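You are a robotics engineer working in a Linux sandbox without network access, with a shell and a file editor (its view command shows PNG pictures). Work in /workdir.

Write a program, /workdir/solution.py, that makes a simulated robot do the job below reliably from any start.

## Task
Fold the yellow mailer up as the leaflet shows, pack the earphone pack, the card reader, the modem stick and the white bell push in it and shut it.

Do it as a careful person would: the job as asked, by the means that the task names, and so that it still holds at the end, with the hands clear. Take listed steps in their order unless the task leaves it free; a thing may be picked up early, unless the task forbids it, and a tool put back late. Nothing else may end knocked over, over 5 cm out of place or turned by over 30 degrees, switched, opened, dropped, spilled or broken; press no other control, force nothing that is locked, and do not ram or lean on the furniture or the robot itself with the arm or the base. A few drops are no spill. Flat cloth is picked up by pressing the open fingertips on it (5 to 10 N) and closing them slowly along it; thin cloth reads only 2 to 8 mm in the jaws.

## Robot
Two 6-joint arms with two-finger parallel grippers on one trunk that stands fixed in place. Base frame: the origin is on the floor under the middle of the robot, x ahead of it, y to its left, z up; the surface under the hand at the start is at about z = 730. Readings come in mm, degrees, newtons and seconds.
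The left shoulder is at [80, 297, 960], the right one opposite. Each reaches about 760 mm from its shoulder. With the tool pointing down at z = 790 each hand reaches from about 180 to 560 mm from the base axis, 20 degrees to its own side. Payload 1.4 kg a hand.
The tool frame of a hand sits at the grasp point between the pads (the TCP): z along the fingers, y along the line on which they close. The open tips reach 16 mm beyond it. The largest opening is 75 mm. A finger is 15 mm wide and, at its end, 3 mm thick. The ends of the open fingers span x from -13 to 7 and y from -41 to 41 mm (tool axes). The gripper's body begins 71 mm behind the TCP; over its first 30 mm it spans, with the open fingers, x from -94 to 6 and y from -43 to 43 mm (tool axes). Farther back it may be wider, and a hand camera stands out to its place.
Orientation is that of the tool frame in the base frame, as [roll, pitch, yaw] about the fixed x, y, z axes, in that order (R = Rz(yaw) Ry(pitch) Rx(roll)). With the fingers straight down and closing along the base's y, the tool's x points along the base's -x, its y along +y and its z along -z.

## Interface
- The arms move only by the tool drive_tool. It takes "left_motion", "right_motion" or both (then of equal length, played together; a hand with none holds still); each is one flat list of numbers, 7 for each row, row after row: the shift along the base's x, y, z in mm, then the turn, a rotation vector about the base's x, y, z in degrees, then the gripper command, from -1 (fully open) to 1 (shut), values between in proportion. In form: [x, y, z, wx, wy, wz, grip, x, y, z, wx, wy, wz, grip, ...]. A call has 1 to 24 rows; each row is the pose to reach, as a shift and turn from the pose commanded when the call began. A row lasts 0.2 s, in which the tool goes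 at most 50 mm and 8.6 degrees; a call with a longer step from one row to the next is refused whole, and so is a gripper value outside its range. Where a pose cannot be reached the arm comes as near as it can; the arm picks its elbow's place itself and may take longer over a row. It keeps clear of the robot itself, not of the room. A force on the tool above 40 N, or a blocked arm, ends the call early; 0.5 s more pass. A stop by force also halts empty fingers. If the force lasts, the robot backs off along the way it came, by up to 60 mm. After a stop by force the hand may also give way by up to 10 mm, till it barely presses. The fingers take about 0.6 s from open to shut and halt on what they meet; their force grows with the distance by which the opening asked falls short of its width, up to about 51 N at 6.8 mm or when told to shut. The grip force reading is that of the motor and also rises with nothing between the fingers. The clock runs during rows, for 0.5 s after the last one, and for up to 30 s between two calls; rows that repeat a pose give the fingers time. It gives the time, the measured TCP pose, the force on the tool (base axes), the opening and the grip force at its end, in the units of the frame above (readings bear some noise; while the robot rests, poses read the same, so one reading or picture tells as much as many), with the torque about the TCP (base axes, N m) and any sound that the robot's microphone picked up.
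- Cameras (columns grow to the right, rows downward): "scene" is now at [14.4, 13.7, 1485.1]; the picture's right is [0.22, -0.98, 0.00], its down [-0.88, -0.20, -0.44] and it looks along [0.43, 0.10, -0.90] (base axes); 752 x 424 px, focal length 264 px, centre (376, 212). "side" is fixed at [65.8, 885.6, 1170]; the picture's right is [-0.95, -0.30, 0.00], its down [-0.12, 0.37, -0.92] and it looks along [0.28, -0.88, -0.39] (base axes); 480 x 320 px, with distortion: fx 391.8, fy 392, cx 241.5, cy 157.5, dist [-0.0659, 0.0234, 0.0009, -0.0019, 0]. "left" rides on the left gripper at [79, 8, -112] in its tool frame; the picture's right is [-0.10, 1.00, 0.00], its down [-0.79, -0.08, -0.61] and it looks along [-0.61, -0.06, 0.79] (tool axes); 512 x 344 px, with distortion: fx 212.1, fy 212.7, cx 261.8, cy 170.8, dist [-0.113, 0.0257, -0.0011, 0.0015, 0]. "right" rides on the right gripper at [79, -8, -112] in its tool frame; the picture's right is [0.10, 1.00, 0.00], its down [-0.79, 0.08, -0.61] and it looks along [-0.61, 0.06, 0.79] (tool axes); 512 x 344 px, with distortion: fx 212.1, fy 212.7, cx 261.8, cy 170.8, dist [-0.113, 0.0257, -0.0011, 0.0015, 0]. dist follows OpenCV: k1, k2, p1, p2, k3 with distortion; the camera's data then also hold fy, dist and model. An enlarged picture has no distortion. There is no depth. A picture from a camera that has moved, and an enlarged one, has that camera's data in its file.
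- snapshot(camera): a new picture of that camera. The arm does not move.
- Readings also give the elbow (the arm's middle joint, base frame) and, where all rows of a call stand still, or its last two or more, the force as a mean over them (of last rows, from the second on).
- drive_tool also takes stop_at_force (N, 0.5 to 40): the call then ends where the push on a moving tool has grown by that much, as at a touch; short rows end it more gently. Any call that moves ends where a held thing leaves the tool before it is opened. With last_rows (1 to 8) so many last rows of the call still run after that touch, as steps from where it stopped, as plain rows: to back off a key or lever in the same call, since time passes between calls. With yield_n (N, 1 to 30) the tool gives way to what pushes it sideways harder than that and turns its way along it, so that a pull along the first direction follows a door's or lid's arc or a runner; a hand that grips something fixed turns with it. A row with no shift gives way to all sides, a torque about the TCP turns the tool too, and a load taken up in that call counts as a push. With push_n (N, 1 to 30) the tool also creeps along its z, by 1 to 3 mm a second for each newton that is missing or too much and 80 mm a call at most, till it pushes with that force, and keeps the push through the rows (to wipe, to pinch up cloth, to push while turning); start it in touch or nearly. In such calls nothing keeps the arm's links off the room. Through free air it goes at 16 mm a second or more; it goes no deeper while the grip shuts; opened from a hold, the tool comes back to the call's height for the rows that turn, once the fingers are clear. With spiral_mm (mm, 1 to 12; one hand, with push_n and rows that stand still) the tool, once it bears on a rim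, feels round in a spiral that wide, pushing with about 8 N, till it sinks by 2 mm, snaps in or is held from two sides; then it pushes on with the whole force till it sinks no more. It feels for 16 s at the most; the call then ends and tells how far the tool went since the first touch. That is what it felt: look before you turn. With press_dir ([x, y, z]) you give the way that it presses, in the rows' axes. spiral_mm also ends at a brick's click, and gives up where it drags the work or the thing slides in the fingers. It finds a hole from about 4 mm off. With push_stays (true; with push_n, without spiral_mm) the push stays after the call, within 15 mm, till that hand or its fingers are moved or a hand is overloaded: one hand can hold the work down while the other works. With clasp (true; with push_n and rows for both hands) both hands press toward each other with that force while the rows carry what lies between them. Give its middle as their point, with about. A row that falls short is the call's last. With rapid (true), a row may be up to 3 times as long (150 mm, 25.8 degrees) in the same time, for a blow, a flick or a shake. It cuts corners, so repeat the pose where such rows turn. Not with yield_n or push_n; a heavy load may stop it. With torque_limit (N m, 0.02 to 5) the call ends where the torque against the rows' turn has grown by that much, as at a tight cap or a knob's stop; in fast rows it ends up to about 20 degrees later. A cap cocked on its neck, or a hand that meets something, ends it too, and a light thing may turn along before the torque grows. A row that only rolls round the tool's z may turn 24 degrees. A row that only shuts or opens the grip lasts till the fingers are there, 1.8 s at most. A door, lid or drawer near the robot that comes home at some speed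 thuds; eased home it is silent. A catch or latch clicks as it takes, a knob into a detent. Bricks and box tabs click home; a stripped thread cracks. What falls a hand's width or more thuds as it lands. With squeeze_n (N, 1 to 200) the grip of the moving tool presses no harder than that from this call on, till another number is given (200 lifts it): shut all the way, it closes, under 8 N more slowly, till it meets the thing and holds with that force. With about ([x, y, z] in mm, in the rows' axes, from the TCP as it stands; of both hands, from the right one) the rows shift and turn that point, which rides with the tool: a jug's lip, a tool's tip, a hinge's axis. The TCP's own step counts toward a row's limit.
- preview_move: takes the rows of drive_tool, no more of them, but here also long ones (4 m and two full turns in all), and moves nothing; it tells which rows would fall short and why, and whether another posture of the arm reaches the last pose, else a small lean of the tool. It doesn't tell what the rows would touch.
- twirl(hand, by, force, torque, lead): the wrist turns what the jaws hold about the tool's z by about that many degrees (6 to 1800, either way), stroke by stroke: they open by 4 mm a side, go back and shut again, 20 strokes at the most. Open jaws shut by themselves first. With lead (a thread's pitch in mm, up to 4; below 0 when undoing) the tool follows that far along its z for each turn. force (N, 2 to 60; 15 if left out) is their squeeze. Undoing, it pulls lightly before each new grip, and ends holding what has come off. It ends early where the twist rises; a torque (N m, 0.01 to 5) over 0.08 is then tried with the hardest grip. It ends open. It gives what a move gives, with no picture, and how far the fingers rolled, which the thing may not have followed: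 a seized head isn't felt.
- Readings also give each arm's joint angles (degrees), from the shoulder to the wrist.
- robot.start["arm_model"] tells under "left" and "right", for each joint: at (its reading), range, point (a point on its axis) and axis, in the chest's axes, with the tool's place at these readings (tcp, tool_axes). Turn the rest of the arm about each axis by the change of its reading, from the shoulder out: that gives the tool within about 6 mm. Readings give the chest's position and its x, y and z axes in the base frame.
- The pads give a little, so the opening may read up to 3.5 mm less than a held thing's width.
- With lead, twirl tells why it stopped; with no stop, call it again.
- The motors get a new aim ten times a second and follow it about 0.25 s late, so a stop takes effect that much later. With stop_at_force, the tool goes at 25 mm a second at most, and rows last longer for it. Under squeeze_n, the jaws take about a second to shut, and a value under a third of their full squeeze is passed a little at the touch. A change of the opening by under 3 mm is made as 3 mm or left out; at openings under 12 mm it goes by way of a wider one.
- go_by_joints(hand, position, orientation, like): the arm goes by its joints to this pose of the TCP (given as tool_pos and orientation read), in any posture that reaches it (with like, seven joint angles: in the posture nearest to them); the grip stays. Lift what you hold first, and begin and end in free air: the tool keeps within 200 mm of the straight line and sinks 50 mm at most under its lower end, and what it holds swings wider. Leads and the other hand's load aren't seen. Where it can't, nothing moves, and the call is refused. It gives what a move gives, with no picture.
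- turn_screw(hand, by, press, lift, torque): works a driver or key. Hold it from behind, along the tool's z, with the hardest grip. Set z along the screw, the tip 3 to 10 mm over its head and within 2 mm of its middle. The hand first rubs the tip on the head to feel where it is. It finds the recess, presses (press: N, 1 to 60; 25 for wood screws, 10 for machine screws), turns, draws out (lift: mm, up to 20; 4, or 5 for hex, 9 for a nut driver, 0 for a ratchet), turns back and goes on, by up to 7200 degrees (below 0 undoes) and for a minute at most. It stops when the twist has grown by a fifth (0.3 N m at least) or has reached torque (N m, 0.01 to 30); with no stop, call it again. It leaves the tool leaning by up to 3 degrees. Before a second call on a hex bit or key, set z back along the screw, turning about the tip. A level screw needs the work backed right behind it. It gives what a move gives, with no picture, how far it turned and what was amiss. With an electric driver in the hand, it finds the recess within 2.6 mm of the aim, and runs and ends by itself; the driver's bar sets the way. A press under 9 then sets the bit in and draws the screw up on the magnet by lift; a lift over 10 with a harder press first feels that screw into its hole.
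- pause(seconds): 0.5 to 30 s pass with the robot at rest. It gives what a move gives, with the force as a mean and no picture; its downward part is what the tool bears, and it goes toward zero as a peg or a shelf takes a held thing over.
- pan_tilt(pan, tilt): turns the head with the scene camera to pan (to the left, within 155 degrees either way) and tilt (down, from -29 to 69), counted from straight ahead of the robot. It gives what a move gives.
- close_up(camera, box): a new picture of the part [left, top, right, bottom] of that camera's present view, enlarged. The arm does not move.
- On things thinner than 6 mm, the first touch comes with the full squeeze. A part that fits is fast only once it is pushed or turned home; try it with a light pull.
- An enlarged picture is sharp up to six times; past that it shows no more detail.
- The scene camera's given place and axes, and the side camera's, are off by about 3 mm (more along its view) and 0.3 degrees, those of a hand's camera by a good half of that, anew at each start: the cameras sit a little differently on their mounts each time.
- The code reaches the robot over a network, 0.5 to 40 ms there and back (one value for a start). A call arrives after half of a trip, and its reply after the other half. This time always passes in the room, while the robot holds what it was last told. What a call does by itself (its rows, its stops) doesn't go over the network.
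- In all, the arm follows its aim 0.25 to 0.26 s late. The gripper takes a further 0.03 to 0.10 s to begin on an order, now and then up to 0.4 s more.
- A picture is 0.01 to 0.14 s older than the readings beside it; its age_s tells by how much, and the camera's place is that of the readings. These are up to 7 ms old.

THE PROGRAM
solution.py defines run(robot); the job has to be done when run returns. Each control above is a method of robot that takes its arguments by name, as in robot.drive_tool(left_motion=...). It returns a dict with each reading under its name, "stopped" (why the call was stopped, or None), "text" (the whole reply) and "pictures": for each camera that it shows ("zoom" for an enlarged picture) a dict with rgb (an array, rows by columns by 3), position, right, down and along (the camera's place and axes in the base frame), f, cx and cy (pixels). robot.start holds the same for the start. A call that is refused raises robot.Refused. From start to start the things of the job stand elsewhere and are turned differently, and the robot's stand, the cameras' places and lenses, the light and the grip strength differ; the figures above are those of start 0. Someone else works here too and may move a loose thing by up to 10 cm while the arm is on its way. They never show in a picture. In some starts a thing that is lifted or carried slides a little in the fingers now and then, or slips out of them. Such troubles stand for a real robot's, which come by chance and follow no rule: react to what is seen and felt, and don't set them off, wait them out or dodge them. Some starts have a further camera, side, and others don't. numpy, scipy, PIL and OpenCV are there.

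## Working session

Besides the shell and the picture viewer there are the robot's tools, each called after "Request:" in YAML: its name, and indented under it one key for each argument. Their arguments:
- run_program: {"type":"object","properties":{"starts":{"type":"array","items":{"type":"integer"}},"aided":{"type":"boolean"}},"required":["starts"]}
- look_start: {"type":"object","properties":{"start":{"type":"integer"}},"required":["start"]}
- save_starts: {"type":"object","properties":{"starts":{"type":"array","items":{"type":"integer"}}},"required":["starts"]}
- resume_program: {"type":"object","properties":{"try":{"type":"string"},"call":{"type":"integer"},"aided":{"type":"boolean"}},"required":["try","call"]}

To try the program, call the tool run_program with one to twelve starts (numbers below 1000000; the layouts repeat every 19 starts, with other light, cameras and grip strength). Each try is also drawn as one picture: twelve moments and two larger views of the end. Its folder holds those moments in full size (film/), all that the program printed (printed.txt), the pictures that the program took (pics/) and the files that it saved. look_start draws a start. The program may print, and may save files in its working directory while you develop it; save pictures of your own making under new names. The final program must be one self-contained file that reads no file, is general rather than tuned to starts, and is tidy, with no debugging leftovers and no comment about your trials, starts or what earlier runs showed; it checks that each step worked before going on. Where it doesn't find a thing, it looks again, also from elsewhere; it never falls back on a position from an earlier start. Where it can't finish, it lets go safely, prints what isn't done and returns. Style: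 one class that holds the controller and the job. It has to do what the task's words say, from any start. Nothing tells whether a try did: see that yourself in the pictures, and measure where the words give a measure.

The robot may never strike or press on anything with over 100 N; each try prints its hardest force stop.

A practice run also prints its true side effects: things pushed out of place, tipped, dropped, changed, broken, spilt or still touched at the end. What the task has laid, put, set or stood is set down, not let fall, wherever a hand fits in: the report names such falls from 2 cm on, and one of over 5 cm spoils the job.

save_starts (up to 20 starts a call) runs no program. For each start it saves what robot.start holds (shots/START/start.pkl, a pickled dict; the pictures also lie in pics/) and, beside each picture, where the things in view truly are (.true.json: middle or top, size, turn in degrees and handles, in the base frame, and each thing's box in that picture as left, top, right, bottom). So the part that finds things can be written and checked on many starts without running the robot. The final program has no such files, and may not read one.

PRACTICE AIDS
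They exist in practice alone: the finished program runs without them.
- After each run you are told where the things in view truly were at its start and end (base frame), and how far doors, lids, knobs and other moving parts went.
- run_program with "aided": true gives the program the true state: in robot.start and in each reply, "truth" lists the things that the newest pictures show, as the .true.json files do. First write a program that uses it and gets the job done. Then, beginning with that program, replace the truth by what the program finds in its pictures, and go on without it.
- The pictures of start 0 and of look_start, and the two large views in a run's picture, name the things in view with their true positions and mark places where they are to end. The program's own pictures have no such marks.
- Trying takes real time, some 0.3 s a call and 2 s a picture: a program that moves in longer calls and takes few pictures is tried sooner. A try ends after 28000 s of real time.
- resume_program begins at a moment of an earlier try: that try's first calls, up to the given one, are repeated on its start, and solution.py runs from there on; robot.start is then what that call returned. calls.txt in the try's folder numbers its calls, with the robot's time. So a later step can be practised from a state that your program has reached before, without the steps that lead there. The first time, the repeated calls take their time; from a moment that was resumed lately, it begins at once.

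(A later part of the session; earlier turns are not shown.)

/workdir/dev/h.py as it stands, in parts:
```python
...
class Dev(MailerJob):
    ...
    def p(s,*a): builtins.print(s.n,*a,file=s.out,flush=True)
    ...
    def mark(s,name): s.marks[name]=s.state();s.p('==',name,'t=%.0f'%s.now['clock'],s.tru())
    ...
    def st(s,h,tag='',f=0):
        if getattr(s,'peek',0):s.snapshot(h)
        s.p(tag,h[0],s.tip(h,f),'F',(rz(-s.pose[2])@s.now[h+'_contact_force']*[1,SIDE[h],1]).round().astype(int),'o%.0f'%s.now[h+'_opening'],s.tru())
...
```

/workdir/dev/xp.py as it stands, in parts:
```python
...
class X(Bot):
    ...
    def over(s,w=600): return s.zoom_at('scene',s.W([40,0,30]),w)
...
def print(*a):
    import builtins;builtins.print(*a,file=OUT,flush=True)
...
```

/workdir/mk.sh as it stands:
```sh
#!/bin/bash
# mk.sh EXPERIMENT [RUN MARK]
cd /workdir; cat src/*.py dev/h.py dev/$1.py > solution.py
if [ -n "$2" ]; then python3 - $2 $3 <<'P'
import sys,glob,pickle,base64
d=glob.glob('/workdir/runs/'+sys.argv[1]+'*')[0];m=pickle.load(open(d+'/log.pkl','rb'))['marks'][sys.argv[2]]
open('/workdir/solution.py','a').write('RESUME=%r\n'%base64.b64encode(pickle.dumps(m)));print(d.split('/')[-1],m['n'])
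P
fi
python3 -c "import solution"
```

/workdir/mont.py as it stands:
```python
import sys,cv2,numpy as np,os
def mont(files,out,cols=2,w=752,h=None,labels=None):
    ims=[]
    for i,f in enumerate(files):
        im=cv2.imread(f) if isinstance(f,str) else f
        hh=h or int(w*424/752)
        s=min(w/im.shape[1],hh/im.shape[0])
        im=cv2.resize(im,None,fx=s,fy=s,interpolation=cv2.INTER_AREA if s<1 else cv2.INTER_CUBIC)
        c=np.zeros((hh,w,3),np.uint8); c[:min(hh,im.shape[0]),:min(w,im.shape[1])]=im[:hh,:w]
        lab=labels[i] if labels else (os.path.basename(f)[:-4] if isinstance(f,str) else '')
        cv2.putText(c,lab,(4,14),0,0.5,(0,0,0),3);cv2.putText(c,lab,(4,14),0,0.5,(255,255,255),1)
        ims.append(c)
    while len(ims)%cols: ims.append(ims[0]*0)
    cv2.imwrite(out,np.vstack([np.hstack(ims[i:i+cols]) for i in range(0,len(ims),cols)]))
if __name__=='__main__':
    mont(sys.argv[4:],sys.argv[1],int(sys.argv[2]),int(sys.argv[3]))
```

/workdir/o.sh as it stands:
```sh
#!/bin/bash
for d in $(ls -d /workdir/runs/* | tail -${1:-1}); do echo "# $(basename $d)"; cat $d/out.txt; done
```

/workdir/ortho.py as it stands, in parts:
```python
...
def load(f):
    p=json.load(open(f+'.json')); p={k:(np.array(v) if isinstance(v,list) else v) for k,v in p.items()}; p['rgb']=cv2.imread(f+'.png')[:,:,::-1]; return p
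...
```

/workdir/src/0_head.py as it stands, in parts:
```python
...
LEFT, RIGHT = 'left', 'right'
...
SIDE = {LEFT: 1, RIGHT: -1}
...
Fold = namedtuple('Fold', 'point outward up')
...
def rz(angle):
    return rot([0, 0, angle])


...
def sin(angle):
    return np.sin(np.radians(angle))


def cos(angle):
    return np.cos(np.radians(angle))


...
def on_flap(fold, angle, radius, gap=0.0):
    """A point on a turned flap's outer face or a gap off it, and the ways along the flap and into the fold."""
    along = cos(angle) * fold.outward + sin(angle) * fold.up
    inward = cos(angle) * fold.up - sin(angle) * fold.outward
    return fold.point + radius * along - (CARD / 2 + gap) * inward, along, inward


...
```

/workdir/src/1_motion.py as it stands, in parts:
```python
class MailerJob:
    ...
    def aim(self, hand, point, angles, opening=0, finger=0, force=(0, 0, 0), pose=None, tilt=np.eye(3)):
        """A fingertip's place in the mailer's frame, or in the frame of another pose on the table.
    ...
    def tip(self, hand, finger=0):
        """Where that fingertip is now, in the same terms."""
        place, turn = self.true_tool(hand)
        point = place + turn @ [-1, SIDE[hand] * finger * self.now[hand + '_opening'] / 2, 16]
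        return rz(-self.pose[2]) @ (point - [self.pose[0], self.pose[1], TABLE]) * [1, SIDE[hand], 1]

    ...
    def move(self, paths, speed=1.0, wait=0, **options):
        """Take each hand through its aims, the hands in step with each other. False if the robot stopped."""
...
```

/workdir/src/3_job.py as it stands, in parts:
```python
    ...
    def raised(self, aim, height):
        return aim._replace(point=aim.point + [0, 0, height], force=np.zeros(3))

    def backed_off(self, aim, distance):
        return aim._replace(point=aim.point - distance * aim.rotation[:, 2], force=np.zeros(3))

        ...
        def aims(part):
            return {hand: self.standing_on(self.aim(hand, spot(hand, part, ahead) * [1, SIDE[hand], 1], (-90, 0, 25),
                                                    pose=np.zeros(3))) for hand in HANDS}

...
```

View /workdir/start0/pics/000_scene.png

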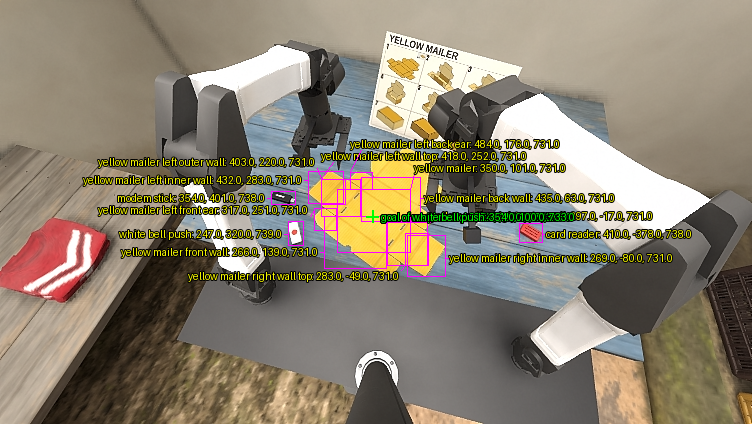

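```bash
cd /workdir && ls runs/044_start6 runs/044_start6/* | head -40; cat runs/044_start6/out.txt; ls v pics | head -50; cat pv.py lib.py clr.py
```

```text
runs/044_start6/calls.txt
runs/044_start6/film.png
runs/044_start6/log.pkl
runs/044_start6/out.txt
runs/044_start6/printed.txt
runs/044_start6/solution.py

runs/044_start6:
calls.txt
film.png
log.pkl
out.txt
printed.txt
solution.py
134 lifted r [-48.   47.3  88.4] F [-6  2  0] o2 M[351, 1, 758],0,t22 ba=59 fr=78 lbea=91 lfea=93 rbea=90 rfea=92 rou=2
137 under l [  6.8 214.   20.8] F [1 3 2] o0 M[350, -1, 758],0,t22 fr=78 rou=2
140 down r [-61.1  46.7  38.8] F [-5  4 16] o2 M[352, -1, 732],0,t0 fr=89 lin=6 lou=13 lto=7
140 [351.   -2.3   0.4] 41.871334372434724
144 b45 l [ 20.2  61.8 101.4] F [ 0  3 -3] o70 M[352, -1, 732],0,t0 fr=89 lin=13 lou=90 lto=39 lwi=1
146 b90 l [26.5 44.7 75.7] F [-1  3  5] o58 M[352, -2, 731],0,t0 ba=60 fr=89 lin=66 lou=90 lto=24 lwi=1
146 == b90 t=255 M[352, -2, 731],0,t0 ba=60 fr=89 lin=66 lou=90 lto=24 lwi=1
152 back r [ 57.3 105.8 150.9] F [7 0 1] o40 M[349, -1, 731],-1,t0 ba=91 fr=82 lin=62 lou=90 lto=32 lwi=1
154 b170 l [22.4 94.3 25.7] F [-1 -3  3] o15 M[348, -6, 731],-2,t0 ba=90 fr=82 lin=123 lou=90 lto=49 lwi=1 li=1
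156 clamp l [22.1 89.7 24.2] F [ 0 -1  9] o9 M[349, -7, 733],-2,t1 ba=90 fr=82 lin=121 lou=90 lto=59 lwi=1 li=1
158 left back l [22.4 89.8 24.1] F [-2 -1 10] o9 M[349, -6, 733],-2,t1 ba=90 fr=82 lin=120 lou=90 lto=60 lwi=1 li=1
158 == clamped t=270 M[349, -6, 733],-2,t1 ba=90 fr=82 lin=120 lou=90 lto=60 lwi=1 li=1
163 front l [25.6 94.7 23.8] F [ 0 -1  8] o9 M[357, -1, 732],0,t0 ba=90 fr=89 lin=119 lou=90 lto=61 lwi=1
165 squeezed0 l [25.9 93.3 24.6] F [-1  2 -2] o9 M[357, -1, 732],0,t0 ba=90 fr=89 lin=119 lou=90 lto=61 lwi=1
165 == sq0 t=279 M[357, -1, 732],0,t0 ba=90 fr=89 lin=119 lou=90 lto=61 lwi=1
168 press l [15.3 95.  11. ] F [-1  1 21] o14 M[355, 0, 731],1,t0 ba=83 fr=90 lin=108 lou=90 lto=69
170 squeezed l [15.1 95.7 11. ] F [-1  2 20] o8 M[355, 0, 731],1,t0 ba=83 fr=90 lin=111 lou=90 lto=69
173 open l [20.5 95.3 20.9] F [ 1 -1 -5] o40 M[353, 6, 733],1,t1 ba=82 fr=91 lin=104 lou=89 lto=55 rou=1
179 look [351.9  -2.4   0.4] back=78 front=82 left back ear=88 left front ear=90 left inner=69 left outer=52 left top=39 left wing=1 right back ear=89 right front ear=92
179 == side1 t=294 M[350, 0, 731],1,t0 lin=69 lou=52 lto=39 lwi=1
179 end t=294 real=223
pics:

v:
a.png
b.png
ortho.png
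ortho_raw.png
sc0.png
sc12.png
sc18.png
sc6.png
import sys,glob,os
from mont import mont
d=sorted(glob.glob('/workdir/runs/*'))[-1] if sys.argv[1]=='-' else glob.glob('/workdir/runs/'+sys.argv[1]+'*')[0]
fs=[f for f in sorted(glob.glob(d+'/pics/*.png')) if not os.path.basename(f).startswith('000')]
if len(sys.argv)>4: fs=eval('fs['+sys.argv[4]+']') if ':' in sys.argv[4] else [fs[int(i)] for i in sys.argv[4].split(',')]
w=int(sys.argv[3]);mont(fs,'/workdir/v/a.png',int(sys.argv[2]),w,int(w*.64));print(d,len(fs))
import glob,os,sys,json,pickle
exec(''.join(open(f).read() for f in sorted(glob.glob('/workdir/src/*.py'))))
np.set_printoptions(precision=1,suppress=True,linewidth=200)
from mont import mont
def load(f):
    f=f[:-4] if f.endswith('.png') else f
    p=json.load(open(f+'.json'));p['rgb']=cv2.imread(f+'.png')[:,:,::-1].copy();return MailerJob.with_colours(p)
def rundir(k): return sorted(glob.glob('/workdir/runs/*'))[-1] if k=='-' else glob.glob('/workdir/runs/'+k+'*')[0]
def runlog(k):
    d=rundir(k);L=pickle.load(open(d+'/log.pkl','rb'))['log']
    fs=[f for f in sorted(glob.glob(d+'/pics/*.png')) if not os.path.basename(f).startswith('000')]
    for e in L:
        f=[f for f in fs if int(os.path.basename(f).split('_')[0])==e['n']]
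        if f and e['kind'] in('snapshot','close_up'):e['file']=f[0]
    return L
class Fake:
    def __init__(s,k=6): s.start=pickle.load(open(f'/workdir/shots/{k}/start.pkl','rb'))
from lib import *
from scipy.spatial import cKDTree
def grid(xs,ys,hs): return np.array([[x,y,16-h] for x in xs for y in ys for h in hs],float)
ls=np.linspace
def parts(o):
    tip=[];root=[]
    for s in(1,-1):
        for h in range(0,63,6):
            (tip if h<=42 else root).append(grid(ls(-7-.75*h,5,2+h//12),[s*o/2,s*(o/2+3+.37*h)],[h]))
        root.append(grid(ls(-90,6,9),s*ls(o/2,o/2+28,3),[68,84]));root.append(grid([-70],s*ls(o/2,o/2+28,3),[62]));root.append(grid(ls(-90,6,9),s*ls(o/2-40,o/2,3),[76]))
    body=[grid(ls(-94,6,9),ls(-43,43,8),[87,102])]+[np.array([[-44+29*cos(a),29*sin(a),16-h] for a in range(0,360,40)]) for h in range(110,220,15)]
    return dict(tip=np.vstack(tip),root=np.vstack(root),body=np.vstack(body),cam=np.vstack([grid([64,94],[-22,0,22],[113,143]),grid(ls(-10,60,6),[0],[135])]))
SPH=np.array([[cos(a)*cos(b),sin(a)*cos(b),sin(b)] for a in range(0,360,45) for b in(-60,-20,20,60)])
J=MailerJob(Fake())
def cloud(h,a):
    p=a.point-a.rotation@[-1,a.shift,16];q=inverse(h,p,a.rotation,np.array([30,30,70,60,90,0.]));at,R,pts,ax=chain(h,q)
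    C={k:v@a.rotation.T+p for k,v in parts(a.opening).items()}
    C['arm']=np.vstack([pts[4]+42*SPH]+[pts[3]+t*(pts[2]-pts[3])+38*SPH for t in ls(0,1,7)])
    return C,q,(np.minimum(q-JOINT_LOW,JOINT_HIGH-q).min() if np.linalg.norm(at-p)<1 else -99)
def dist(name,fr,P):
    R,t=fr[name];L=(P-t)@R;O=PANELS[name].outline;a=O;b=np.roll(O,-1,0);d=L[:,None,:2]-a
    u=np.clip((d*(b-a)).sum(2)/((b-a)**2).sum(1),0,1);e=np.linalg.norm(d-u[...,None]*(b-a),axis=2).min(1)*~inside(O,L[:,:2])
    return np.hypot(e,L[:,2]).min()-1.5
def check(h,a,ang,other=None,touch=(),low=True):
    C,q,m=cloud(h,a);fr=panel_frames(J.pose,ang);o={'jl':m}
    for k,P in C.items():
        for n in PANELS:
            if not(k=='tip' and any(t in n for t in touch)) and (k!='tip' or fr[n][0][2,2]<.999):o[k+'/'+n]=dist(n,fr,P)
        if k!='tip':o[k+'/table']=P[:,2].min()-TABLE
        o[k+'/slab']=np.hypot(np.maximum(P[:,0]-165,0),np.maximum(np.abs(P[:,2]-838)-38,0)).min()-15
    if other is not None:
        D=np.vstack(list(cloud(OTHER[h],other)[0].values()));o['hands']=cKDTree(D).query(np.vstack(list(C.values())))[0].min()-20
    return o
def worst(o,n=3): return ' '.join(f'{k}={v:.0f}' for k,v in sorted(o.items(),key=lambda x:x[1])[:n])
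def path(h,items,other=None,touch=()):
    o={}
    for a,ang in items:
        for k,v in check(h,a,ang,other,touch).items():o[k]=min(o.get(k,999),v)
    return o
def on(name,ang,xy,off=0):
    """point on a panel, in the mailer's frame; off>0 is beyond the outer face"""
    R,t=panel_frames([0,0,0],ang)[name];return R@[*xy,-1.5-off]+t-[0,0,TABLE]
def search(fun,opts,n=6):
    R=[(min(o.values()),x,worst(o)) for x in opts for o in [fun(x)]]
    for r in sorted(R,key=lambda r:-r[0])[:n]:print('  ',r[1],r[2])
import itertools
prod=itertools.product
```

View /workdir/runs/044_start6/film.png

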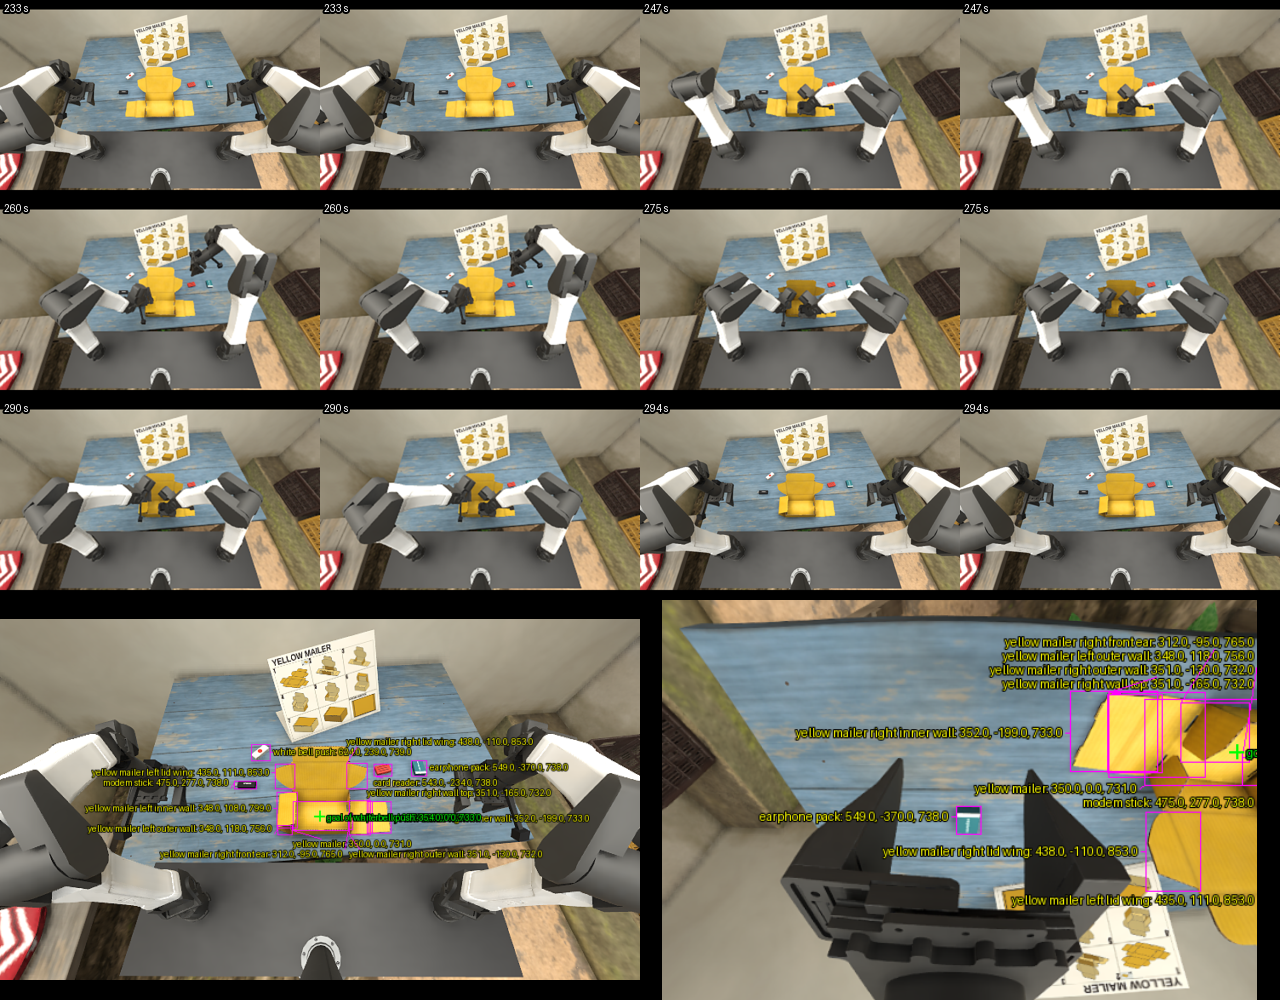

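```bash
cd /workdir && cat runs/044_start6/printed.txt | head -30; for r in 037 038 039 040 041 042 043; do echo "# $r"; cat runs/${r}_start6/out.txt | cut -c1-170; done
```

```text
# 037
134 up r [-63.7  44.   36.7] F [-4  1  9] o2 M[348, 5, 732],1,t0 ba=59 fr=87 lbea=91 lfea=93 rbea=90 rfea=92
137 over back l [ 24.7 104.5 151.6] F [10  0  1] o40 M[348, 5, 733],1,t1 ba=92 fr=89 lbea=91 lwi=2 li=5 rbea=90 rfea=92
139 held l [ 24.7 104.6 151.5] F [6 0 1] o40 M[348, 5, 733],1,t1 ba=92 fr=89 lbea=91 lwi=2 li=5 rbea=90 rfea=92
142 left l [ 94.4 171.9 218.9] F [-3 -1 -3] o40 M[348, 5, 732],1,t0 ba=79 fr=88 lfea=93 lwi=2 li=1 rbea=90 rfea=92
144 lifted r [-45.5  45.6  86.2] F [-1  1  1] o2 M[352, 3, 756],1,t23 ba=71 fr=77 lbea=91 lfea=93 lwi=1 rbea=90 rfea=92
146 beside l [  8.9 253.9  16.1] F [-3 -4  4] o0 M[352, 3, 756],1,t23 ba=71 fr=77
148 under l [  5.7 216.7  16.1] F [0 3 4] o0 M[353, 0, 756],1,t23 fr=78 lou=2
150 down l [  4.1 206.7  33.4] F [ 3  2 -5] o0 M[350, -4, 732],0,t0 fr=91 lin=6 lou=12 lto=7
150 == under t=257 M[350, -4, 732],0,t0 fr=91 lin=6 lou=12 lto=7
152 1 l [  6.  189.   67.8] F [ 3  2 -7] o10 M[350, -4, 732],0,t0 fr=91 lin=8 lou=28 lto=9
154 3 l [  5.8 123.7 106.2] F [1 4 4] o59 M[350, -4, 732],0,t0 fr=91 lin=6 lou=70 lto=7 lwi=1
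156 5 l [  5.7 101.5 107.5] F [1 3 3] o68 M[350, -4, 732],0,t0 fr=91 lin=6 lou=82 lto=7 lwi=1
159 b45_1 l [ 12.5 102.8  47.7] F [-1  3 -3] o64 M[350, -4, 732],0,t0 fr=91 lin=13 lou=90 lto=27 lwi=1
161 b75_1 l [ 13.4 100.4  50.7] F [-1  4  0] o58 M[350, -4, 731],0,t0 fr=91 lin=16 lou=90 lto=54 lwi=1
163 b105_1 l [17.5 91.9 53.5] F [-3  4  4] o49 M[350, -4, 731],0,t0 ba=71 fr=91 lin=63 lou=90 lto=40 lwi=1
166 b135_1 l [19.6 91.3 56.5] F [ 1 -2  3] o39 M[350, -4, 731],0,t0 ba=71 fr=91 lin=90 lou=90 lto=27 lwi=1
168 b165_1 l [19.2 90.9 56.5] F [ 1 -1  3] o27 M[350, -4, 731],0,t0 ba=71 fr=91 lin=107 lou=90 lto=18 lwi=1
171 b195_1 l [19.6 92.5 56.7] F [ 2 -3  2] o27 M[350, -4, 731],0,t0 ba=72 fr=91 lin=108 lou=90 lto=16 lwi=1
173 squeezed l [19.  78.2 57.6] F [-3  4  3] o25 M[350, -4, 731],0,t0 ba=72 fr=91 lin=111 lou=90 lto=16 lwi=1
174 == squeezed t=274 M[350, -4, 731],0,t0 ba=72 fr=91 lin=111 lou=90 lto=16 lwi=1
174 end t=274 real=192
# 038
134 lifted r [-48.4  47.1  88. ] F [-6  3 -1] o2 M[351, 3, 759],0,t23 ba=59 fr=77 lbea=91 lfea=93 rbea=90 rfea=92 rou=2
137 under l [  6.6 210.7  18.7] F [1 2 4] o0 M[350, 1, 759],0,t23 fr=77 lou=1 rou=2
139 down l [  3.8 205.4  34.5] F [ 1  2 -4] o0 M[348, -4, 732],0,t0 fr=91 lin=6 lou=13 lto=7
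142 b90 l [15.9 97.2 54.8] F [-2  3  2] o55 M[348, -4, 731],0,t0 ba=60 fr=91 lin=52 lou=90 lto=34 lwi=1
142 == b90 t=252 M[348, -4, 731],0,t0 ba=60 fr=91 lin=52 lou=90 lto=34 lwi=1
148 back r [ 58.9 105.2 149.8] F [7 0 0] o40 M[345, -4, 731],-2,t0 ba=88 lin=49 lou=90 lto=36 lwi=1 li=2
150 b120_1 l [15.7 93.  51.2] F [-1  4  5] o46 M[344, -4, 731],-3,t0 ba=87 fr=82 lin=54 lou=90 lto=67 lwi=1 li=1
152 b150_1 l [17.4 89.2 36.9] F [-1 -1  4] o27 M[344, -6, 731],-4,t0 ba=86 fr=82 lin=82 lou=90 lto=71 lwi=1 li=1
154 b180_1 l [17.9 87.1 34.3] F [ 0 -5  7] o9 M[345, -9, 735],-3,t2 ba=87 fr=82 lin=111 lou=90 lto=69 lwi=1 li=1
156 squeezed l [17.9 82.1 34.7] F [-3  3  4] o9 M[346, -10, 735],-2,t2 ba=87 fr=83 lin=110 lou=90 lto=70 lwi=1 li=2
159 open l [16.9 82.4 32.9] F [-1  1  3] o40 M[345, -3, 731],-3,t0 ba=86 fr=83 lin=93 lou=88 lto=58 lwi=1 li=2
163 look [327.9   6.6  -3.6] back=79 front=83 left back ear=90 left front ear=88 left inner=60 left outer=52 left top=38 left wing=1 lid=1 right back ear=89 right front e
163 == side1 t=273 M[326, 9, 731],-3,t0 lin=60 lou=52 lto=38 lwi=1
163 end t=273 real=119
# 039
148 back r [ 59.  104.4 150.5] F [ 7  0 -1] o40 M[345, -5, 731],-2,t0 ba=88 lin=49 lou=90 lto=36 lwi=1 li=2
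152 over ears r [-0.  96.1 79.4] F [-4  5  0] o75 M[345, -5, 731],-2,t0 lin=48 lou=90 lto=37 lwi=1
154 on ears r [-4.1 97.6 63. ] F [-1 -1  8] o74 M[345, -5, 732],-2,t0 lin=48 lou=90 lto=37 lwi=1
156 ears r [-2.4 97.7 57.3] F [-1  0 12] o42 M[345, -5, 732],-2,t0 lin=48 lou=90 lto=37 lwi=1
157 STOP None ['row 10 (row 10: the arm would meet the other arm; short by 1.0 mm and 4.0 degrees)']
157 UNFINISHED stop
157 end t=270 real=39
# 040
148 back r [ 56.9 105.  150.6] F [7 0 0] o40 M[345, -4, 731],-3,t0 ba=88 lin=49 lou=90 lto=37 lwi=1 li=2
150 b120_1 l [16.6 93.5 50.9] F [-5  4  3] o46 M[344, -4, 731],-4,t0 ba=87 fr=82 lin=54 lou=90 lto=66 lwi=1
152 b150_1 l [17.5 89.2 36.7] F [-1 -2  4] o27 M[343, -6, 731],-4,t0 ba=86 fr=82 lin=82 lou=90 lto=71 lwi=1 li=1
154 b170_1 l [16.3 88.  30. ] F [ 0 -4  8] o14 M[342, -7, 731],-4,t0 ba=86 lin=102 lou=90 lto=72 lwi=1 li=1
156 lean l [37.3 88.3 27.7] F [-1  1  4] o13 M[359, -5, 732],-5,t0 ba=91 lin=108 lou=90 lto=68 lwi=1 li=2
158 press l [37.7 90.6 21.9] F [-7  4 27] o14 M[358, -4, 731],-5,t0 ba=91 lin=107 lou=90 lto=70 lwi=1 li=2
160 press l [34.4 92.7 17.6] F [-6  6 36] o14 M[359, -4, 731],-5,t0 ba=91 lin=107 lou=90 lto=70 lwi=1 li=2
162 squeezed l [35.5 87.2 17.5] F [-6  3 33] o9 M[360, -6, 731],-4,t0 ba=91 lin=110 lou=90 lto=70 lwi=1 li=4 rwi=1
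165 open l [43.6 81.7 26. ] F [ 0  0 -2] o40 M[361, 2, 731],-5,t0 ba=91 fr=83 lin=88 lou=90 lto=66 lwi=1 li=1 rwi=2
169 look [358.9   3.6  -8.6] back=91 front=82 left back ear=90 left front ear=90 left inner=65 left outer=89 left top=65 left wing=1 right back ear=89 right front ear=92 
169 == side1 t=282 M[357, 6, 731],-8,t0 lou=89 lto=65 lwi=1 rwi=2
169 end t=282 real=79
# 041
174 front r [-59.9  44.3  38.4] F [-4  2 12] o2 M[358, 6, 732],-8,t0 ba=78 fr=91 rwi=2
175 STOP stopped in row 10 (left hand): the force on the tool passed its limit at 58 N (the readings are from after the stop); the commanded pose is now the measured one 
175 UNFINISHED stop
175 end t=291 real=24
# 042
134 lifted r [-48.2  46.9  88.4] F [-5  1 -2] o2 M[350, 1, 758],1,t22 ba=59 fr=78 lbea=91 lfea=93 rbea=90 rfea=92 rou=2
137 under l [  6.9 214.   20.7] F [ 0  1 -2] o0 M[350, -1, 758],0,t22 fr=78 lou=1 rou=2
138 STOP stopped in row 4 (right hand): the force on the tool passed its limit at 40 N (the readings are from after the stop); the commanded pose is now the measured one 
138 UNFINISHED stop
138 end t=245 real=28
# 043
134 lifted r [-48.3  47.5  88.7] F [-5  2 -1] o2 M[350, 2, 759],0,t23 ba=59 fr=77 lbea=91 lfea=93 rbea=90 rfea=92 rou=2
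137 under l [  6.6 212.7  21.2] F [0 1 1] o0 M[350, 1, 759],0,t23 fr=77 lou=1 rou=2
140 down r [-60.1  46.6  37.4] F [-3  2 15] o2 M[352, 1, 732],0,t0 fr=89 lin=7 lou=14 lto=7 rou=1
140 [351.   -2.    0.4] 42.0923471699706
144 b90 l [ 37.3 134.7  40.5] F [-4 12  6] o56 M[357, -15, 731],-4,t0 fr=89 lin=10 lou=91 lto=11 lwi=1
144 == b90 t=255 M[357, -15, 731],-4,t0 fr=89 lin=10 lou=91 lto=11 lwi=1
150 back r [ 54.  104.4 148.5] F [ 9 -1  1] o40 M[370, -120, 731],14,t0 ba=61 fr=82 lin=1 lou=53 lto=1 lwi=1
152 b170 l [ 26.6 107.4  10.9] F [ 0 -1  3] o14 M[376, -142, 731],15,t0 ba=62 fr=82 lin=1 lou=47 lto=1 lwi=1
154 clamp l [ 21.8 104.1   6.1] F [0 0 2] o0 M[376, -142, 731],15,t0 ba=62 fr=82 lin=1 lou=47 lto=1 lwi=1
156 left back l [ 21.8 104.3   6.1] F [1 1 3] o0 M[376, -142, 731],15,t0 ba=62 fr=82 lin=1 lou=47 lto=1 lwi=1
156 == clamped t=270 M[376, -142, 731],15,t0 ba=62 fr=82 lin=1 lou=47 lto=1 lwi=1
161 front l [ 21.9 105.3   6.1] F [0 0 2] o0 M[373, -132, 753],1,t12 ba=63 fr=84 lin=1 lou=12 lto=1 lwi=1
163 press l [ 19.2 106.8   3.8] F [-2  1 18] o0 M[373, -132, 753],1,t12 ba=63 fr=84 lin=1 lou=12 lto=1 lwi=1
165 squeezed l [ 19.3 107.1   3.8] F [-1  0 14] o0 M[373, -132, 753],1,t12 ba=63 fr=84 lin=1 lou=12 lto=1 lwi=1
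168 open l [40.8 92.1 30.9] F [ 0 -1 -1] o40 M[373, -132, 752],1,t12 ba=63 fr=84 lin=1 lou=12 lto=1 lwi=1
174 look [ 372.9 -133.4   -0.6] back=63 front=78 left back ear=90 left front ear=74 left inner=1 left outer=24 left top=1 left wing=1 right back ear=89 right front ear=92
174 == side1 t=290 M[371, -131, 731],0,t0 ba=63 fr=78 rin=1 rto=1
174 end t=290 real=181
```

```bash
cd /workdir && python3 -c "
import pickle
L=pickle.load(open('runs/044_start6/log.pkl','rb'))['log']
e=[e for e in L if e.get('truth')]
for t in e[-8]['truth']:print({k:v for k,v in t.items() if k not in('box','boxes')})
print([k for k in e[-8]['now']])
"
cat > dev/y1.py <<'E'
def experiment(s):
    s.peek=1;s.mute=('ear','wing');L,R=LEFT,RIGHT;s.strict=False
    seat=lambda o,f,z=20:s.aim(L,(20,95,z),(0,0,40),o,0,(0,0,-f))
    s.move({L:seat(0,0,24)},wait=4,squeeze_n=9);s.st(L,'light')
    for f,z in((8,18),(15,12),(20,12),(25,12),(29,12)):
        s.move({L:seat(0,f,z)},speed=.3,wait=5);s.st(L,'press%d'%f)
    s.over((0,80,50),110)
    s.move({L:seat(0,29,12)},wait=6,squeeze_n=6);s.st(L,'sq6')
    s.move({L:seat(0,29,12)},wait=6,squeeze_n=200);s.st(L,'sq200')
    s.move({L:seat(0,0,16)},wait=2);s.move({L:seat(30,0,16)},wait=3);s.st(L,'open')
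E
./mk.sh y1 044 sq0
```

```text
{'name': 'yellow mailer', 'centre': [353.0, 6.0, 733.0], 'size': [196.0, 123.0, 3.0], 'yaw': -89.0, 'tilt': 1, 'foot_top_z': [730.0, 737.0]}
{'name': 'earphone pack', 'centre': [549.0, -370.0, 738.0], 'size': [60.0, 40.0, 17.0], 'yaw': 3.0, 'tilt': 0, 'foot_top_z': [730.0, 747.0]}
{'name': 'yellow mailer inside', 'top': [357.0, 6.0, 735.0], 'size': [152.0, 96.0], 'yaw': -89.0}
{'name': 'card reader', 'centre': [543.0, -234.0, 738.0], 'size': [58.0, 36.0, 16.0], 'yaw': -74.0, 'tilt': 0, 'foot_top_z': [730.0, 746.0]}
{'name': 'modem stick', 'centre': [475.0, 277.0, 738.0], 'size': [78.0, 28.0, 16.0], 'yaw': 90.0, 'tilt': 0, 'foot_top_z': [730.0, 746.0]}
{'name': 'white bell push', 'centre': [624.0, 239.0, 739.0], 'size': [70.0, 30.0, 18.0], 'yaw': 139.0, 'tilt': 0, 'foot_top_z': [730.0, 748.0]}
{'name': 'yellow mailer left outer wall', 'centre': [351.0, 104.0, 767.0], 'moves': 'turns', 'axis': [1.0, 0.02, 0.0], 'pivot': [351.0, 104.0, 735.0], 'now': 88.9, 'shut_open': [90.0, 0.0]}
{'name': 'yellow mailer left inner wall', 'centre': [352.0, 87.0, 773.0], 'handles': [[352.0, 79.0, 751.0]], 'moves': 'turns', 'axis': [1.0, 0.02, 0.0], 'pivot': [351.0, 98.0, 802.0], 'now': 103.6, 'shut_open': [90.0, 0.0]}
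{'name': 'yellow mailer left back ear', 'centre': [390.0, 101.0, 769.0], 'handles': [[367.0, 101.0, 768.0]], 'moves': 'turns', 'axis': [0.13, -0.02, 0.99], 'pivot': [417.0, 101.0, 767.0], 'now': 89.3, 'shut_open': [90.0, 0.0]}
{'name': 'yellow mailer left wall top', 'centre': [351.0, 101.0, 800.0], 'moves': 'turns', 'axis': [1.0, 0.02, 0.0], 'pivot': [351.0, 104.0, 798.0], 'now': 55.0, 'shut_open': [90.0, 0.0]}
{'name': 'yellow mailer left front ear', 'centre': [318.0, 99.0, 765.0], 'handles': [[340.0, 100.0, 761.0]], 'moves': 'turns', 'axis': [-0.01, 0.02, -1.0], 'pivot': [290.0, 99.0, 767.0], 'now': 89.6, 'shut_open': [90.0, 0.0]}
{'name': 'yellow mailer right front ear', 'centre': [322.0, -90.0, 761.0], 'handles': [[344.0, -88.0, 757.0]], 'moves': 'turns', 'axis': [0.01, -0.02, 1.0], 'pivot': [294.0, -91.0, 764.0], 'now': 91.9, 'shut_open': [90.0, 0.0]}
{'name': 'yellow mailer front wall', 'centre': [292.0, 4.0, 765.0], 'moves': 'turns', 'axis': [-0.02, 1.0, 0.02], 'pivot': [292.0, 4.0, 733.0], 'now': 90.6, 'shut_open': [90.0, 0.0]}
{'name': 'yellow mailer back wall', 'centre': [419.0, 7.0, 765.0], 'moves': 'turns', 'axis': [0.02, -1.0, -0.02], 'pivot': [415.0, 7.0, 733.0], 'now': 82.5, 'shut_open': [90.0, 0.0]}
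{'name': 'yellow mailer right outer wall', 'centre': [356.0, -124.0, 732.0], 'moves': 'turns', 'axis': [-1.0, -0.02, 0.0], 'pivot': [356.0, -93.0, 731.0], 'now': 1.1, 'shut_open': [90.0, 0.0]}
{'name': 'yellow mailer right back ear', 'centre': [394.0, -89.0, 765.0], 'handles': [[371.0, -90.0, 764.0]], 'moves': 'turns', 'axis': [-0.13, 0.02, -0.99], 'pivot': [421.0, -88.0, 764.0], 'now': 89.3, 'shut_open': [90.0, 0.0]}
['stopped', 'clock', 'left_tool_pos', 'left_orientation', 'left_contact_force', 'left_mean force', 'left_moment', 'left_opening', 'left_grasp_force', 'left_joint angles', 'left_elbow', 'right_tool_pos', 'right_orientation', 'right_contact_force', 'right_mean force', 'right_moment', 'right_opening', 'right_grasp_force', 'right_joint angles', 'right_elbow', "left joints allow a turn about the tool's z of", 'chest position', 'chest axes', 'head pan, tilt']
044_start6 165
```

Request:
resume_program:
  try: "044_start6"
  call: 165
  aided: true

```text
start 6: the program ran to its end; ended at 296 s after 20 calls; force stops 3, the hardest at 48 N; side effects: spares box front is still touched; spares box left inner is still touched; picture: runs/045_start6/film.png
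truly, at the start (base frame, mm): yellow mailer middle [389.0, -10.0, 731.0], turned -91.0 degrees; earphone pack middle [549.0, -370.0, 738.0], turned 3.0 degrees; yellow mailer inside top [393.0, -11.0, 733.0], turned -91.0 degrees; card reader middle [543.0, -234.0, 738.0], turned -74.0 degrees; modem stick middle [475.0, 277.0, 738.0], turned 90.0 degrees; white bell push middle [624.0, 239.0, 739.0], turned 139.0 degrees; yellow mailer right wall top middle [384.0, -175.0, 731.0], turned to 0.0 degrees (shut 90.0, open 0.0); yellow mailer right inner wall middle [384.0, -210.0, 731.0], turned to 0.0 degrees (shut 90.0, open 0.0); yellow mailer right outer wall middle [385.0, -140.0, 731.0], turned to 0.0 degrees (shut 90.0, open 0.0); yellow mailer right front ear middle [294.0, -130.0, 731.0], turned to -0.0 degrees (shut 90.0, open 0.0); yellow mailer right back ear middle [477.0, -135.0, 731.0], turned to 0.0 degrees (shut 90.0, open 0.0); yellow mailer front wall middle [296.0, -8.0, 731.0], turned to 0.0 degrees (shut 90.0, open 0.0); yellow mailer back wall middle [482.0, -13.0, 731.0], turned to -0.0 degrees (shut 90.0, open 0.0); yellow mailer right lid wing middle [571.0, -126.0, 731.0], turned to 0.0 degrees (shut 90.0, open 0.0); yellow mailer lid middle [573.0, -15.0, 731.0], turned to -0.0 degrees (shut 90.0, open 0.0); yellow mailer left front ear middle [300.0, 114.0, 731.0], turned to -0.0 degrees (shut 90.0, open 0.0)
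truly, at the end (base frame, mm): yellow mailer middle [361.0, 0.0, 732.0], turned -89.0 degrees; earphone pack middle [549.0, -370.0, 738.0], turned 3.0 degrees; yellow mailer inside top [365.0, 1.0, 733.0], turned -89.0 degrees; card reader middle [543.0, -234.0, 738.0], turned -74.0 degrees; modem stick middle [475.0, 277.0, 738.0], turned 90.0 degrees; white bell push middle [624.0, 239.0, 739.0], turned 139.0 degrees; yellow mailer left outer wall middle [360.0, 99.0, 763.0], turned to 89.3 degrees (shut 90.0, open 0.0); yellow mailer left inner wall middle [360.0, 85.0, 769.0], turned to 112.4 degrees (shut 90.0, open 0.0); yellow mailer left back ear middle [397.0, 96.0, 764.0], turned to 89.5 degrees (shut 90.0, open 0.0); yellow mailer left front ear middle [325.0, 95.0, 762.0], turned to 89.5 degrees (shut 90.0, open 0.0); yellow mailer left wall top middle [360.0, 97.0, 797.0], turned to 51.5 degrees (shut 90.0, open 0.0); yellow mailer right front ear middle [329.0, -94.0, 762.0], turned to 91.9 degrees (shut 90.0, open 0.0); yellow mailer front wall middle [299.0, -1.0, 763.0], turned to 89.1 degrees (shut 90.0, open 0.0); yellow mailer right back ear middle [400.0, -94.0, 764.0], turned to 89.3 degrees (shut 90.0, open 0.0); yellow mailer right outer wall middle [364.0, -130.0, 732.0], turned to 0.1 degrees (shut 90.0, open 0.0); yellow mailer back wall middle [426.0, 2.0, 763.0], turned to 84.9 degrees (shut 90.0, open 0.0)
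truly, parts that move: yellow mailer right wall top turns from 90 (shut) to 0 (open) degrees: 0 at the start, -0.1 to 0.1 on the way, -0.1 at the end; yellow mailer right inner wall turns from 90 (shut) to 0 (open) degrees: 0 at the start, 0 to 0.1 on the way, 0.1 at the end; yellow mailer right outer wall turns from 90 (shut) to 0 (open) degrees: 0 at the start, 0 to 2 on the way, 0.1 at the end; yellow mailer right front ear turns from 90 (shut) to 0 (open) degrees: -0 at the start, -9.1 to 157 on the way, 91.9 at the end; yellow mailer right back ear turns from 90 (shut) to 0 (open) degrees: 0 at the start, -5.6 to 152.5 on the way, 89.3 at the end; yellow mailer front wall turns from 90 (shut) to 0 (open) degrees: 0 at the start, 0 to 139.2 on the way, 89.1 at the end; yellow mailer back wall turns from 90 (shut) to 0 (open) degrees: -0 at the start, -0 to 90.9 on the way, 84.9 at the end; yellow mailer right lid wing turns from 90 (shut) to 0 (open) degrees: 0 at the start, 0 to 0.5 on the way, 0.5 at the end
```

```bash
cd /workdir && ./o.sh
```

```text
# 045_start6
167 light l [25.8 94.  24.9] F [ 0  0 -5] o8 M[357, -1, 732],0,t0 ba=90 fr=89 lin=119 lou=90 lto=61
169 press8 l [24.2 94.4 23.4] F [ 0  0 14] o8 M[357, -1, 731],0,t0 fr=89 lin=119 lou=90 lto=60
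171 press15 l [23.9 96.5 20.7] F [-5  3 26] o8 M[357, -1, 731],0,t0 fr=90 lin=119 lou=90 lto=60
173 press20 l [21.8 98.6 17.7] F [-5  3 29] o8 M[357, -1, 731],0,t0 fr=90 lin=119 lou=90 lto=61
175 press25 l [ 20.4 100.4  16.2] F [-8  4 34] o8 M[357, -1, 731],0,t0 fr=90 lin=119 lou=90 lto=61
176 STOP stopped in row 4 (left hand): the force on the tool passed its limit at 40 N (the readings are from after the stop); the commanded pose is now the measured one []
177 press29 l [28.9 96.2 24.6] F [0 0 2] o8 M[360, 0, 732],1,t0 fr=90 lin=119 lou=90 lto=61
179 STOP stopped in row 5 (left hand): the force on the tool passed its limit at 48 N (the readings are from after the stop); the commanded pose is now the measured one []
180 sq6 l [29.3 96.5 24.5] F [1 0 3] o8 M[361, 0, 732],1,t0 ba=90 fr=90 lin=119 lou=90 lto=61
181 STOP stopped in row 5 (left hand): the force on the tool passed its limit at 47 N (the readings are from after the stop); the commanded pose is now the measured one []
182 sq200 l [30.5 96.4 24.3] F [ 2 -3  4] o8 M[362, 0, 732],1,t0 ba=90 fr=89 lin=119 lou=90 lto=61
185 open l [23.3 91.5 17.3] F [-1  1  2] o30 M[361, 0, 732],1,t0 ba=85 fr=89 lin=112 lou=89 lto=52
185 end t=296 real=54
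```

```bash
cd /workdir
cat > dev/y2.py <<'E'
SIDEF=Fold(np.array([0,98.2,1.5]),Y,Z)
def under(s,L,ang,r,o,a=58):
    k=np.clip((ang-20)/60,0,1)
    return s.aim(L,on_flap(SIDEF,ang,r,3)[0]+(8+7*k)*X,(0,a,28+7*k),o,-1)
def rolling(s,L,beta,drag=2):
    r=np.interp(beta,[45,180],[42,52]);t=min(beta,90)
    al=np.array([0,-sin(beta),cos(beta)]);n=np.array([0,cos(beta),sin(beta)])
    up=np.array([15,98.2-6.8*sin(t),64.8+6.8*cos(t)])+r*al+1.5*n;lo=np.array([15,100,min(48,up[2])]);d=lo-up
    return s.aim(L,up,(0,np.degrees(np.arctan2(-d[2],d[1])),35),np.linalg.norm(d),-1,np.array([0,-3.5*max(cos(beta),0),-3*sin(beta)-drag*(beta>100)]))
def experiment(s):
    s.peek=1;s.mute=('ear','wing');H,L=LEFT,RIGHT
    s.pose=np.array([357,-1,0.])+s.off
    a=s.aims[L];s.move({L:a._replace(force=0*Z)});s.move({L:a._replace(force=0*Z,opening=30)},wait=2);s.move({L:s.backed_off(s.aims[L],100)})
    t0=s.tip(H)
    seat=lambda z,f=(0,0,0),a=0:s.aim(H,t0+z*Z,(0,a,40),0,0,f)
    s.move({H:seat(22,a=4)},speed=.5);s.st(L,'lifted')
    s.move({L:[s.raised(under(s,L,8,155,0),100),under(s,L,8,155,0)]},speed=1.5);s.st(L,'beside')
    s.move({L:under(s,L,11,117,0)});s.st(L,'under')
    s.move({L:[under(s,L,15,116,0),under(s,L,20,114,0)],H:[seat(12,a=2),seat(4)]},speed=.5)
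    s.move({H:[seat(0),seat(0,(0,0,-10))]},speed=.2);s.st(H,'down')
    t1=s.tip(H);s.pose=s.pose+rz(s.pose[2])@((t1-t0)*[1,SIDE[H],0]);s.p(s.pose,t0);s.move({H:seat(0,(0,0,-10))})
    s.move({L:[under(s,L,*k) for k in [(40,112,10),(60,110,35,60),(80,111,60,64),(92,112,70,64)]]},speed=.8);s.st(L,'up',-1);s.mark('up')
    for bb in((30,45),(60,75,90),(105,120),(135,150),(160,170),(180,)):
        P=[rolling(s,L,b) for b in bb];h=seat(0,(0,0,-12));s.move({L:P,H:[h._replace(force=h.force-.8*a.force*[1,1,0]) for a in P]},speed=.5);s.st(L,'b%d'%bb[-1],-1)
    s.mark('b180')
    s.move({L:s.aim(L,(15,95,13),(0,0,35),0,0,(0,0,-4))},wait=5);s.st(L,'squeezed')
    s.move({L:s.aim(L,(15,95,13),(0,0,35),30,0)},wait=3);s.st(L,'open');s.mark('open')
E
./mk.sh y2 044 sq0
```

```text
044_start6 165
```

Request:
resume_program:
  try: "044_start6"
  call: 165
  aided: true

```text
start 6: the program ran to its end; ended at 304 s after 26 calls; force stops 0; side effects: spares box right side is still touched; spares box right inner is still touched; spares box left side is still touched; spares box left inner is still touched; picture: runs/046_start6/film.png
truly, at the start (base frame, mm): yellow mailer middle [389.0, -10.0, 731.0], turned -91.0 degrees; earphone pack middle [549.0, -370.0, 738.0], turned 3.0 degrees; yellow mailer inside top [393.0, -11.0, 733.0], turned -91.0 degrees; card reader middle [543.0, -234.0, 738.0], turned -74.0 degrees; modem stick middle [475.0, 277.0, 738.0], turned 90.0 degrees; white bell push middle [624.0, 239.0, 739.0], turned 139.0 degrees; yellow mailer right wall top middle [384.0, -175.0, 731.0], turned to 0.0 degrees (shut 90.0, open 0.0); yellow mailer right inner wall middle [384.0, -210.0, 731.0], turned to 0.0 degrees (shut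 90.0, open 0.0); yellow mailer right outer wall middle [385.0, -140.0, 731.0], turned to 0.0 degrees (shut 90.0, open 0.0); yellow mailer right front ear middle [294.0, -130.0, 731.0], turned to -0.0 degrees (shut 90.0, open 0.0); yellow mailer right back ear middle [477.0, -135.0, 731.0], turned to 0.0 degrees (shut 90.0, open 0.0); yellow mailer front wall middle [296.0, -8.0, 731.0], turned to 0.0 degrees (shut 90.0, open 0.0); yellow mailer back wall middle [482.0, -13.0, 731.0], turned to -0.0 degrees (shut 90.0, open 0.0); yellow mailer right lid wing middle [571.0, -126.0, 731.0], turned to 0.0 degrees (shut 90.0, open 0.0); yellow mailer lid middle [573.0, -15.0, 731.0], turned to -0.0 degrees (shut 90.0, open 0.0); yellow mailer left front ear middle [300.0, 114.0, 731.0], turned to -0.0 degrees (shut 90.0, open 0.0)
truly, at the end (base frame, mm): yellow mailer middle [359.0, 1.0, 733.0], turned -90.0 degrees; earphone pack middle [549.0, -370.0, 738.0], turned 3.0 degrees; yellow mailer inside top [363.0, 1.0, 734.0], turned -90.0 degrees; card reader middle [543.0, -234.0, 738.0], turned -74.0 degrees; modem stick middle [475.0, 277.0, 738.0], turned 90.0 degrees; white bell push middle [624.0, 239.0, 739.0], turned 139.0 degrees; yellow mailer right outer wall middle [358.0, -97.0, 765.0], turned to 89.6 degrees (shut 90.0, open 0.0); yellow mailer left outer wall middle [358.0, 100.0, 764.0], turned to 90.4 degrees (shut 90.0, open 0.0); yellow mailer left inner wall middle [358.0, 93.0, 768.0], turned to 118.9 degrees (shut 90.0, open 0.0); yellow mailer right inner wall middle [358.0, -90.0, 766.0], turned to 99.3 degrees (shut 90.0, open 0.0); yellow mailer right front ear middle [324.0, -94.0, 763.0], turned to 89.6 degrees (shut 90.0, open 0.0); yellow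 mailer left wall top middle [358.0, 96.0, 797.0], turned to 60.7 degrees (shut 90.0, open 0.0); yellow mailer right back ear middle [393.0, -94.0, 764.0], turned to 89.6 degrees (shut 90.0, open 0.0); yellow mailer right wall top middle [358.0, -94.0, 797.0], turned to 80.0 degrees (shut 90.0, open 0.0); yellow mailer left front ear middle [324.0, 96.0, 763.0], turned to 90.0 degrees (shut 90.0, open 0.0); yellow mailer left lid wing middle [418.0, 112.0, 857.0], turned to 1.0 degrees (shut 90.0, open 0.0)
truly, parts that move: yellow mailer right wall top turns from 90 (shut) to 0 (open) degrees: 0 at the start, -0.1 to 98.9 on the way, 80 at the end; yellow mailer right inner wall turns from 90 (shut) to 0 (open) degrees: 0 at the start, 0 to 99.3 on the way, 99.3 at the end; yellow mailer right outer wall turns from 90 (shut) to 0 (open) degrees: 0 at the start, 0 to 90.4 on the way, 89.6 at the end; yellow mailer right front ear turns from 90 (shut) to 0 (open) degrees: -0 at the start, -0 to 91.9 on the way, 89.6 at the end; yellow mailer right back ear turns from 90 (shut) to 0 (open) degrees: 0 at the start, 0 to 90.2 on the way, 89.6 at the end; yellow mailer front wall turns from 90 (shut) to 0 (open) degrees: 0 at the start, 0 to 89.1 on the way, 89.1 at the end; yellow mailer back wall turns from 90 (shut) to 0 (open) degrees: -0 at the start, -0 to 89.8 on the way, 89.7 at the end; yellow mailer right lid wing turns from 90 (shut) to 0 (open) degrees: 0 at the start, 0 to 0.5 on the way, 0.5 at the end
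```

```bash
cd /workdir && ./o.sh
```

```text
# 046_start6
170 lifted r [-64.5  80.5 130.8] F [-1 -1 -3] o30 M[350, 1, 755],-1,t4 ba=90 fr=89 lin=119 lou=90 lto=61
172 beside r [  7.8 253.6  16.7] F [-2 -2  3] o0 M[350, 1, 755],-1,t4 ba=90 fr=89 lin=119 lou=90 lto=61
174 under r [  4.5 214.6  18. ] F [1 3 1] o0 M[350, 1, 755],-1,t4 ba=90 fr=89 lin=119 lou=90 lto=61
177 down l [14.2 96.5 23.3] F [ 0  0 13] o9 M[355, 0, 733],0,t1 ba=90 fr=89 lin=119 lou=90 lto=61 rin=6 rou=12 rto=6
177 [356.7  -1.4  -0.6] [16.4 94.6 24.6]
180 up r [ 14.6 102.7 111. ] F [-2  3  2] o70 M[355, 1, 733],0,t1 lin=119 lou=90 lto=61 rin=6 rou=85 rto=6
180 == up t=293 M[355, 1, 733],0,t1 lin=119 lou=90 lto=61 rin=6 rou=85 rto=6
182 b45 r [14.6 67.4 96.9] F [-1  3 -3] o64 M[355, 1, 732],0,t0 lin=119 lou=90 lto=61 rin=12 rou=90 rto=42
184 b90 r [15.6 51.7 61.4] F [-2  4  2] o58 M[355, 1, 731],0,t0 lin=119 lou=90 lto=61 rin=11 rou=90 rto=92
186 b120 r [11.  49.4 35.3] F [-2  2  3] o52 M[355, 1, 731],0,t0 ba=90 fr=89 lin=119 lou=90 lto=61 rin=31 rou=90 rto=99
188 b150 r [12.6 65.2 19.3] F [-1 -2  5] o35 M[355, 1, 731],0,t0 ba=90 fr=89 lin=119 lou=90 lto=61 rin=54 rou=90 rto=99
190 b170 r [14.4 80.  18.4] F [-3 -1 14] o19 M[356, 2, 731],0,t0 ba=90 lin=119 lou=90 lto=61 rin=94 rou=90 rto=75
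191 STOP stopped in row 1 (right hand): the held thing left the tool; the commanded pose is now the measured one []
191 UNFINISHED stop
191 end t=304 real=64
```

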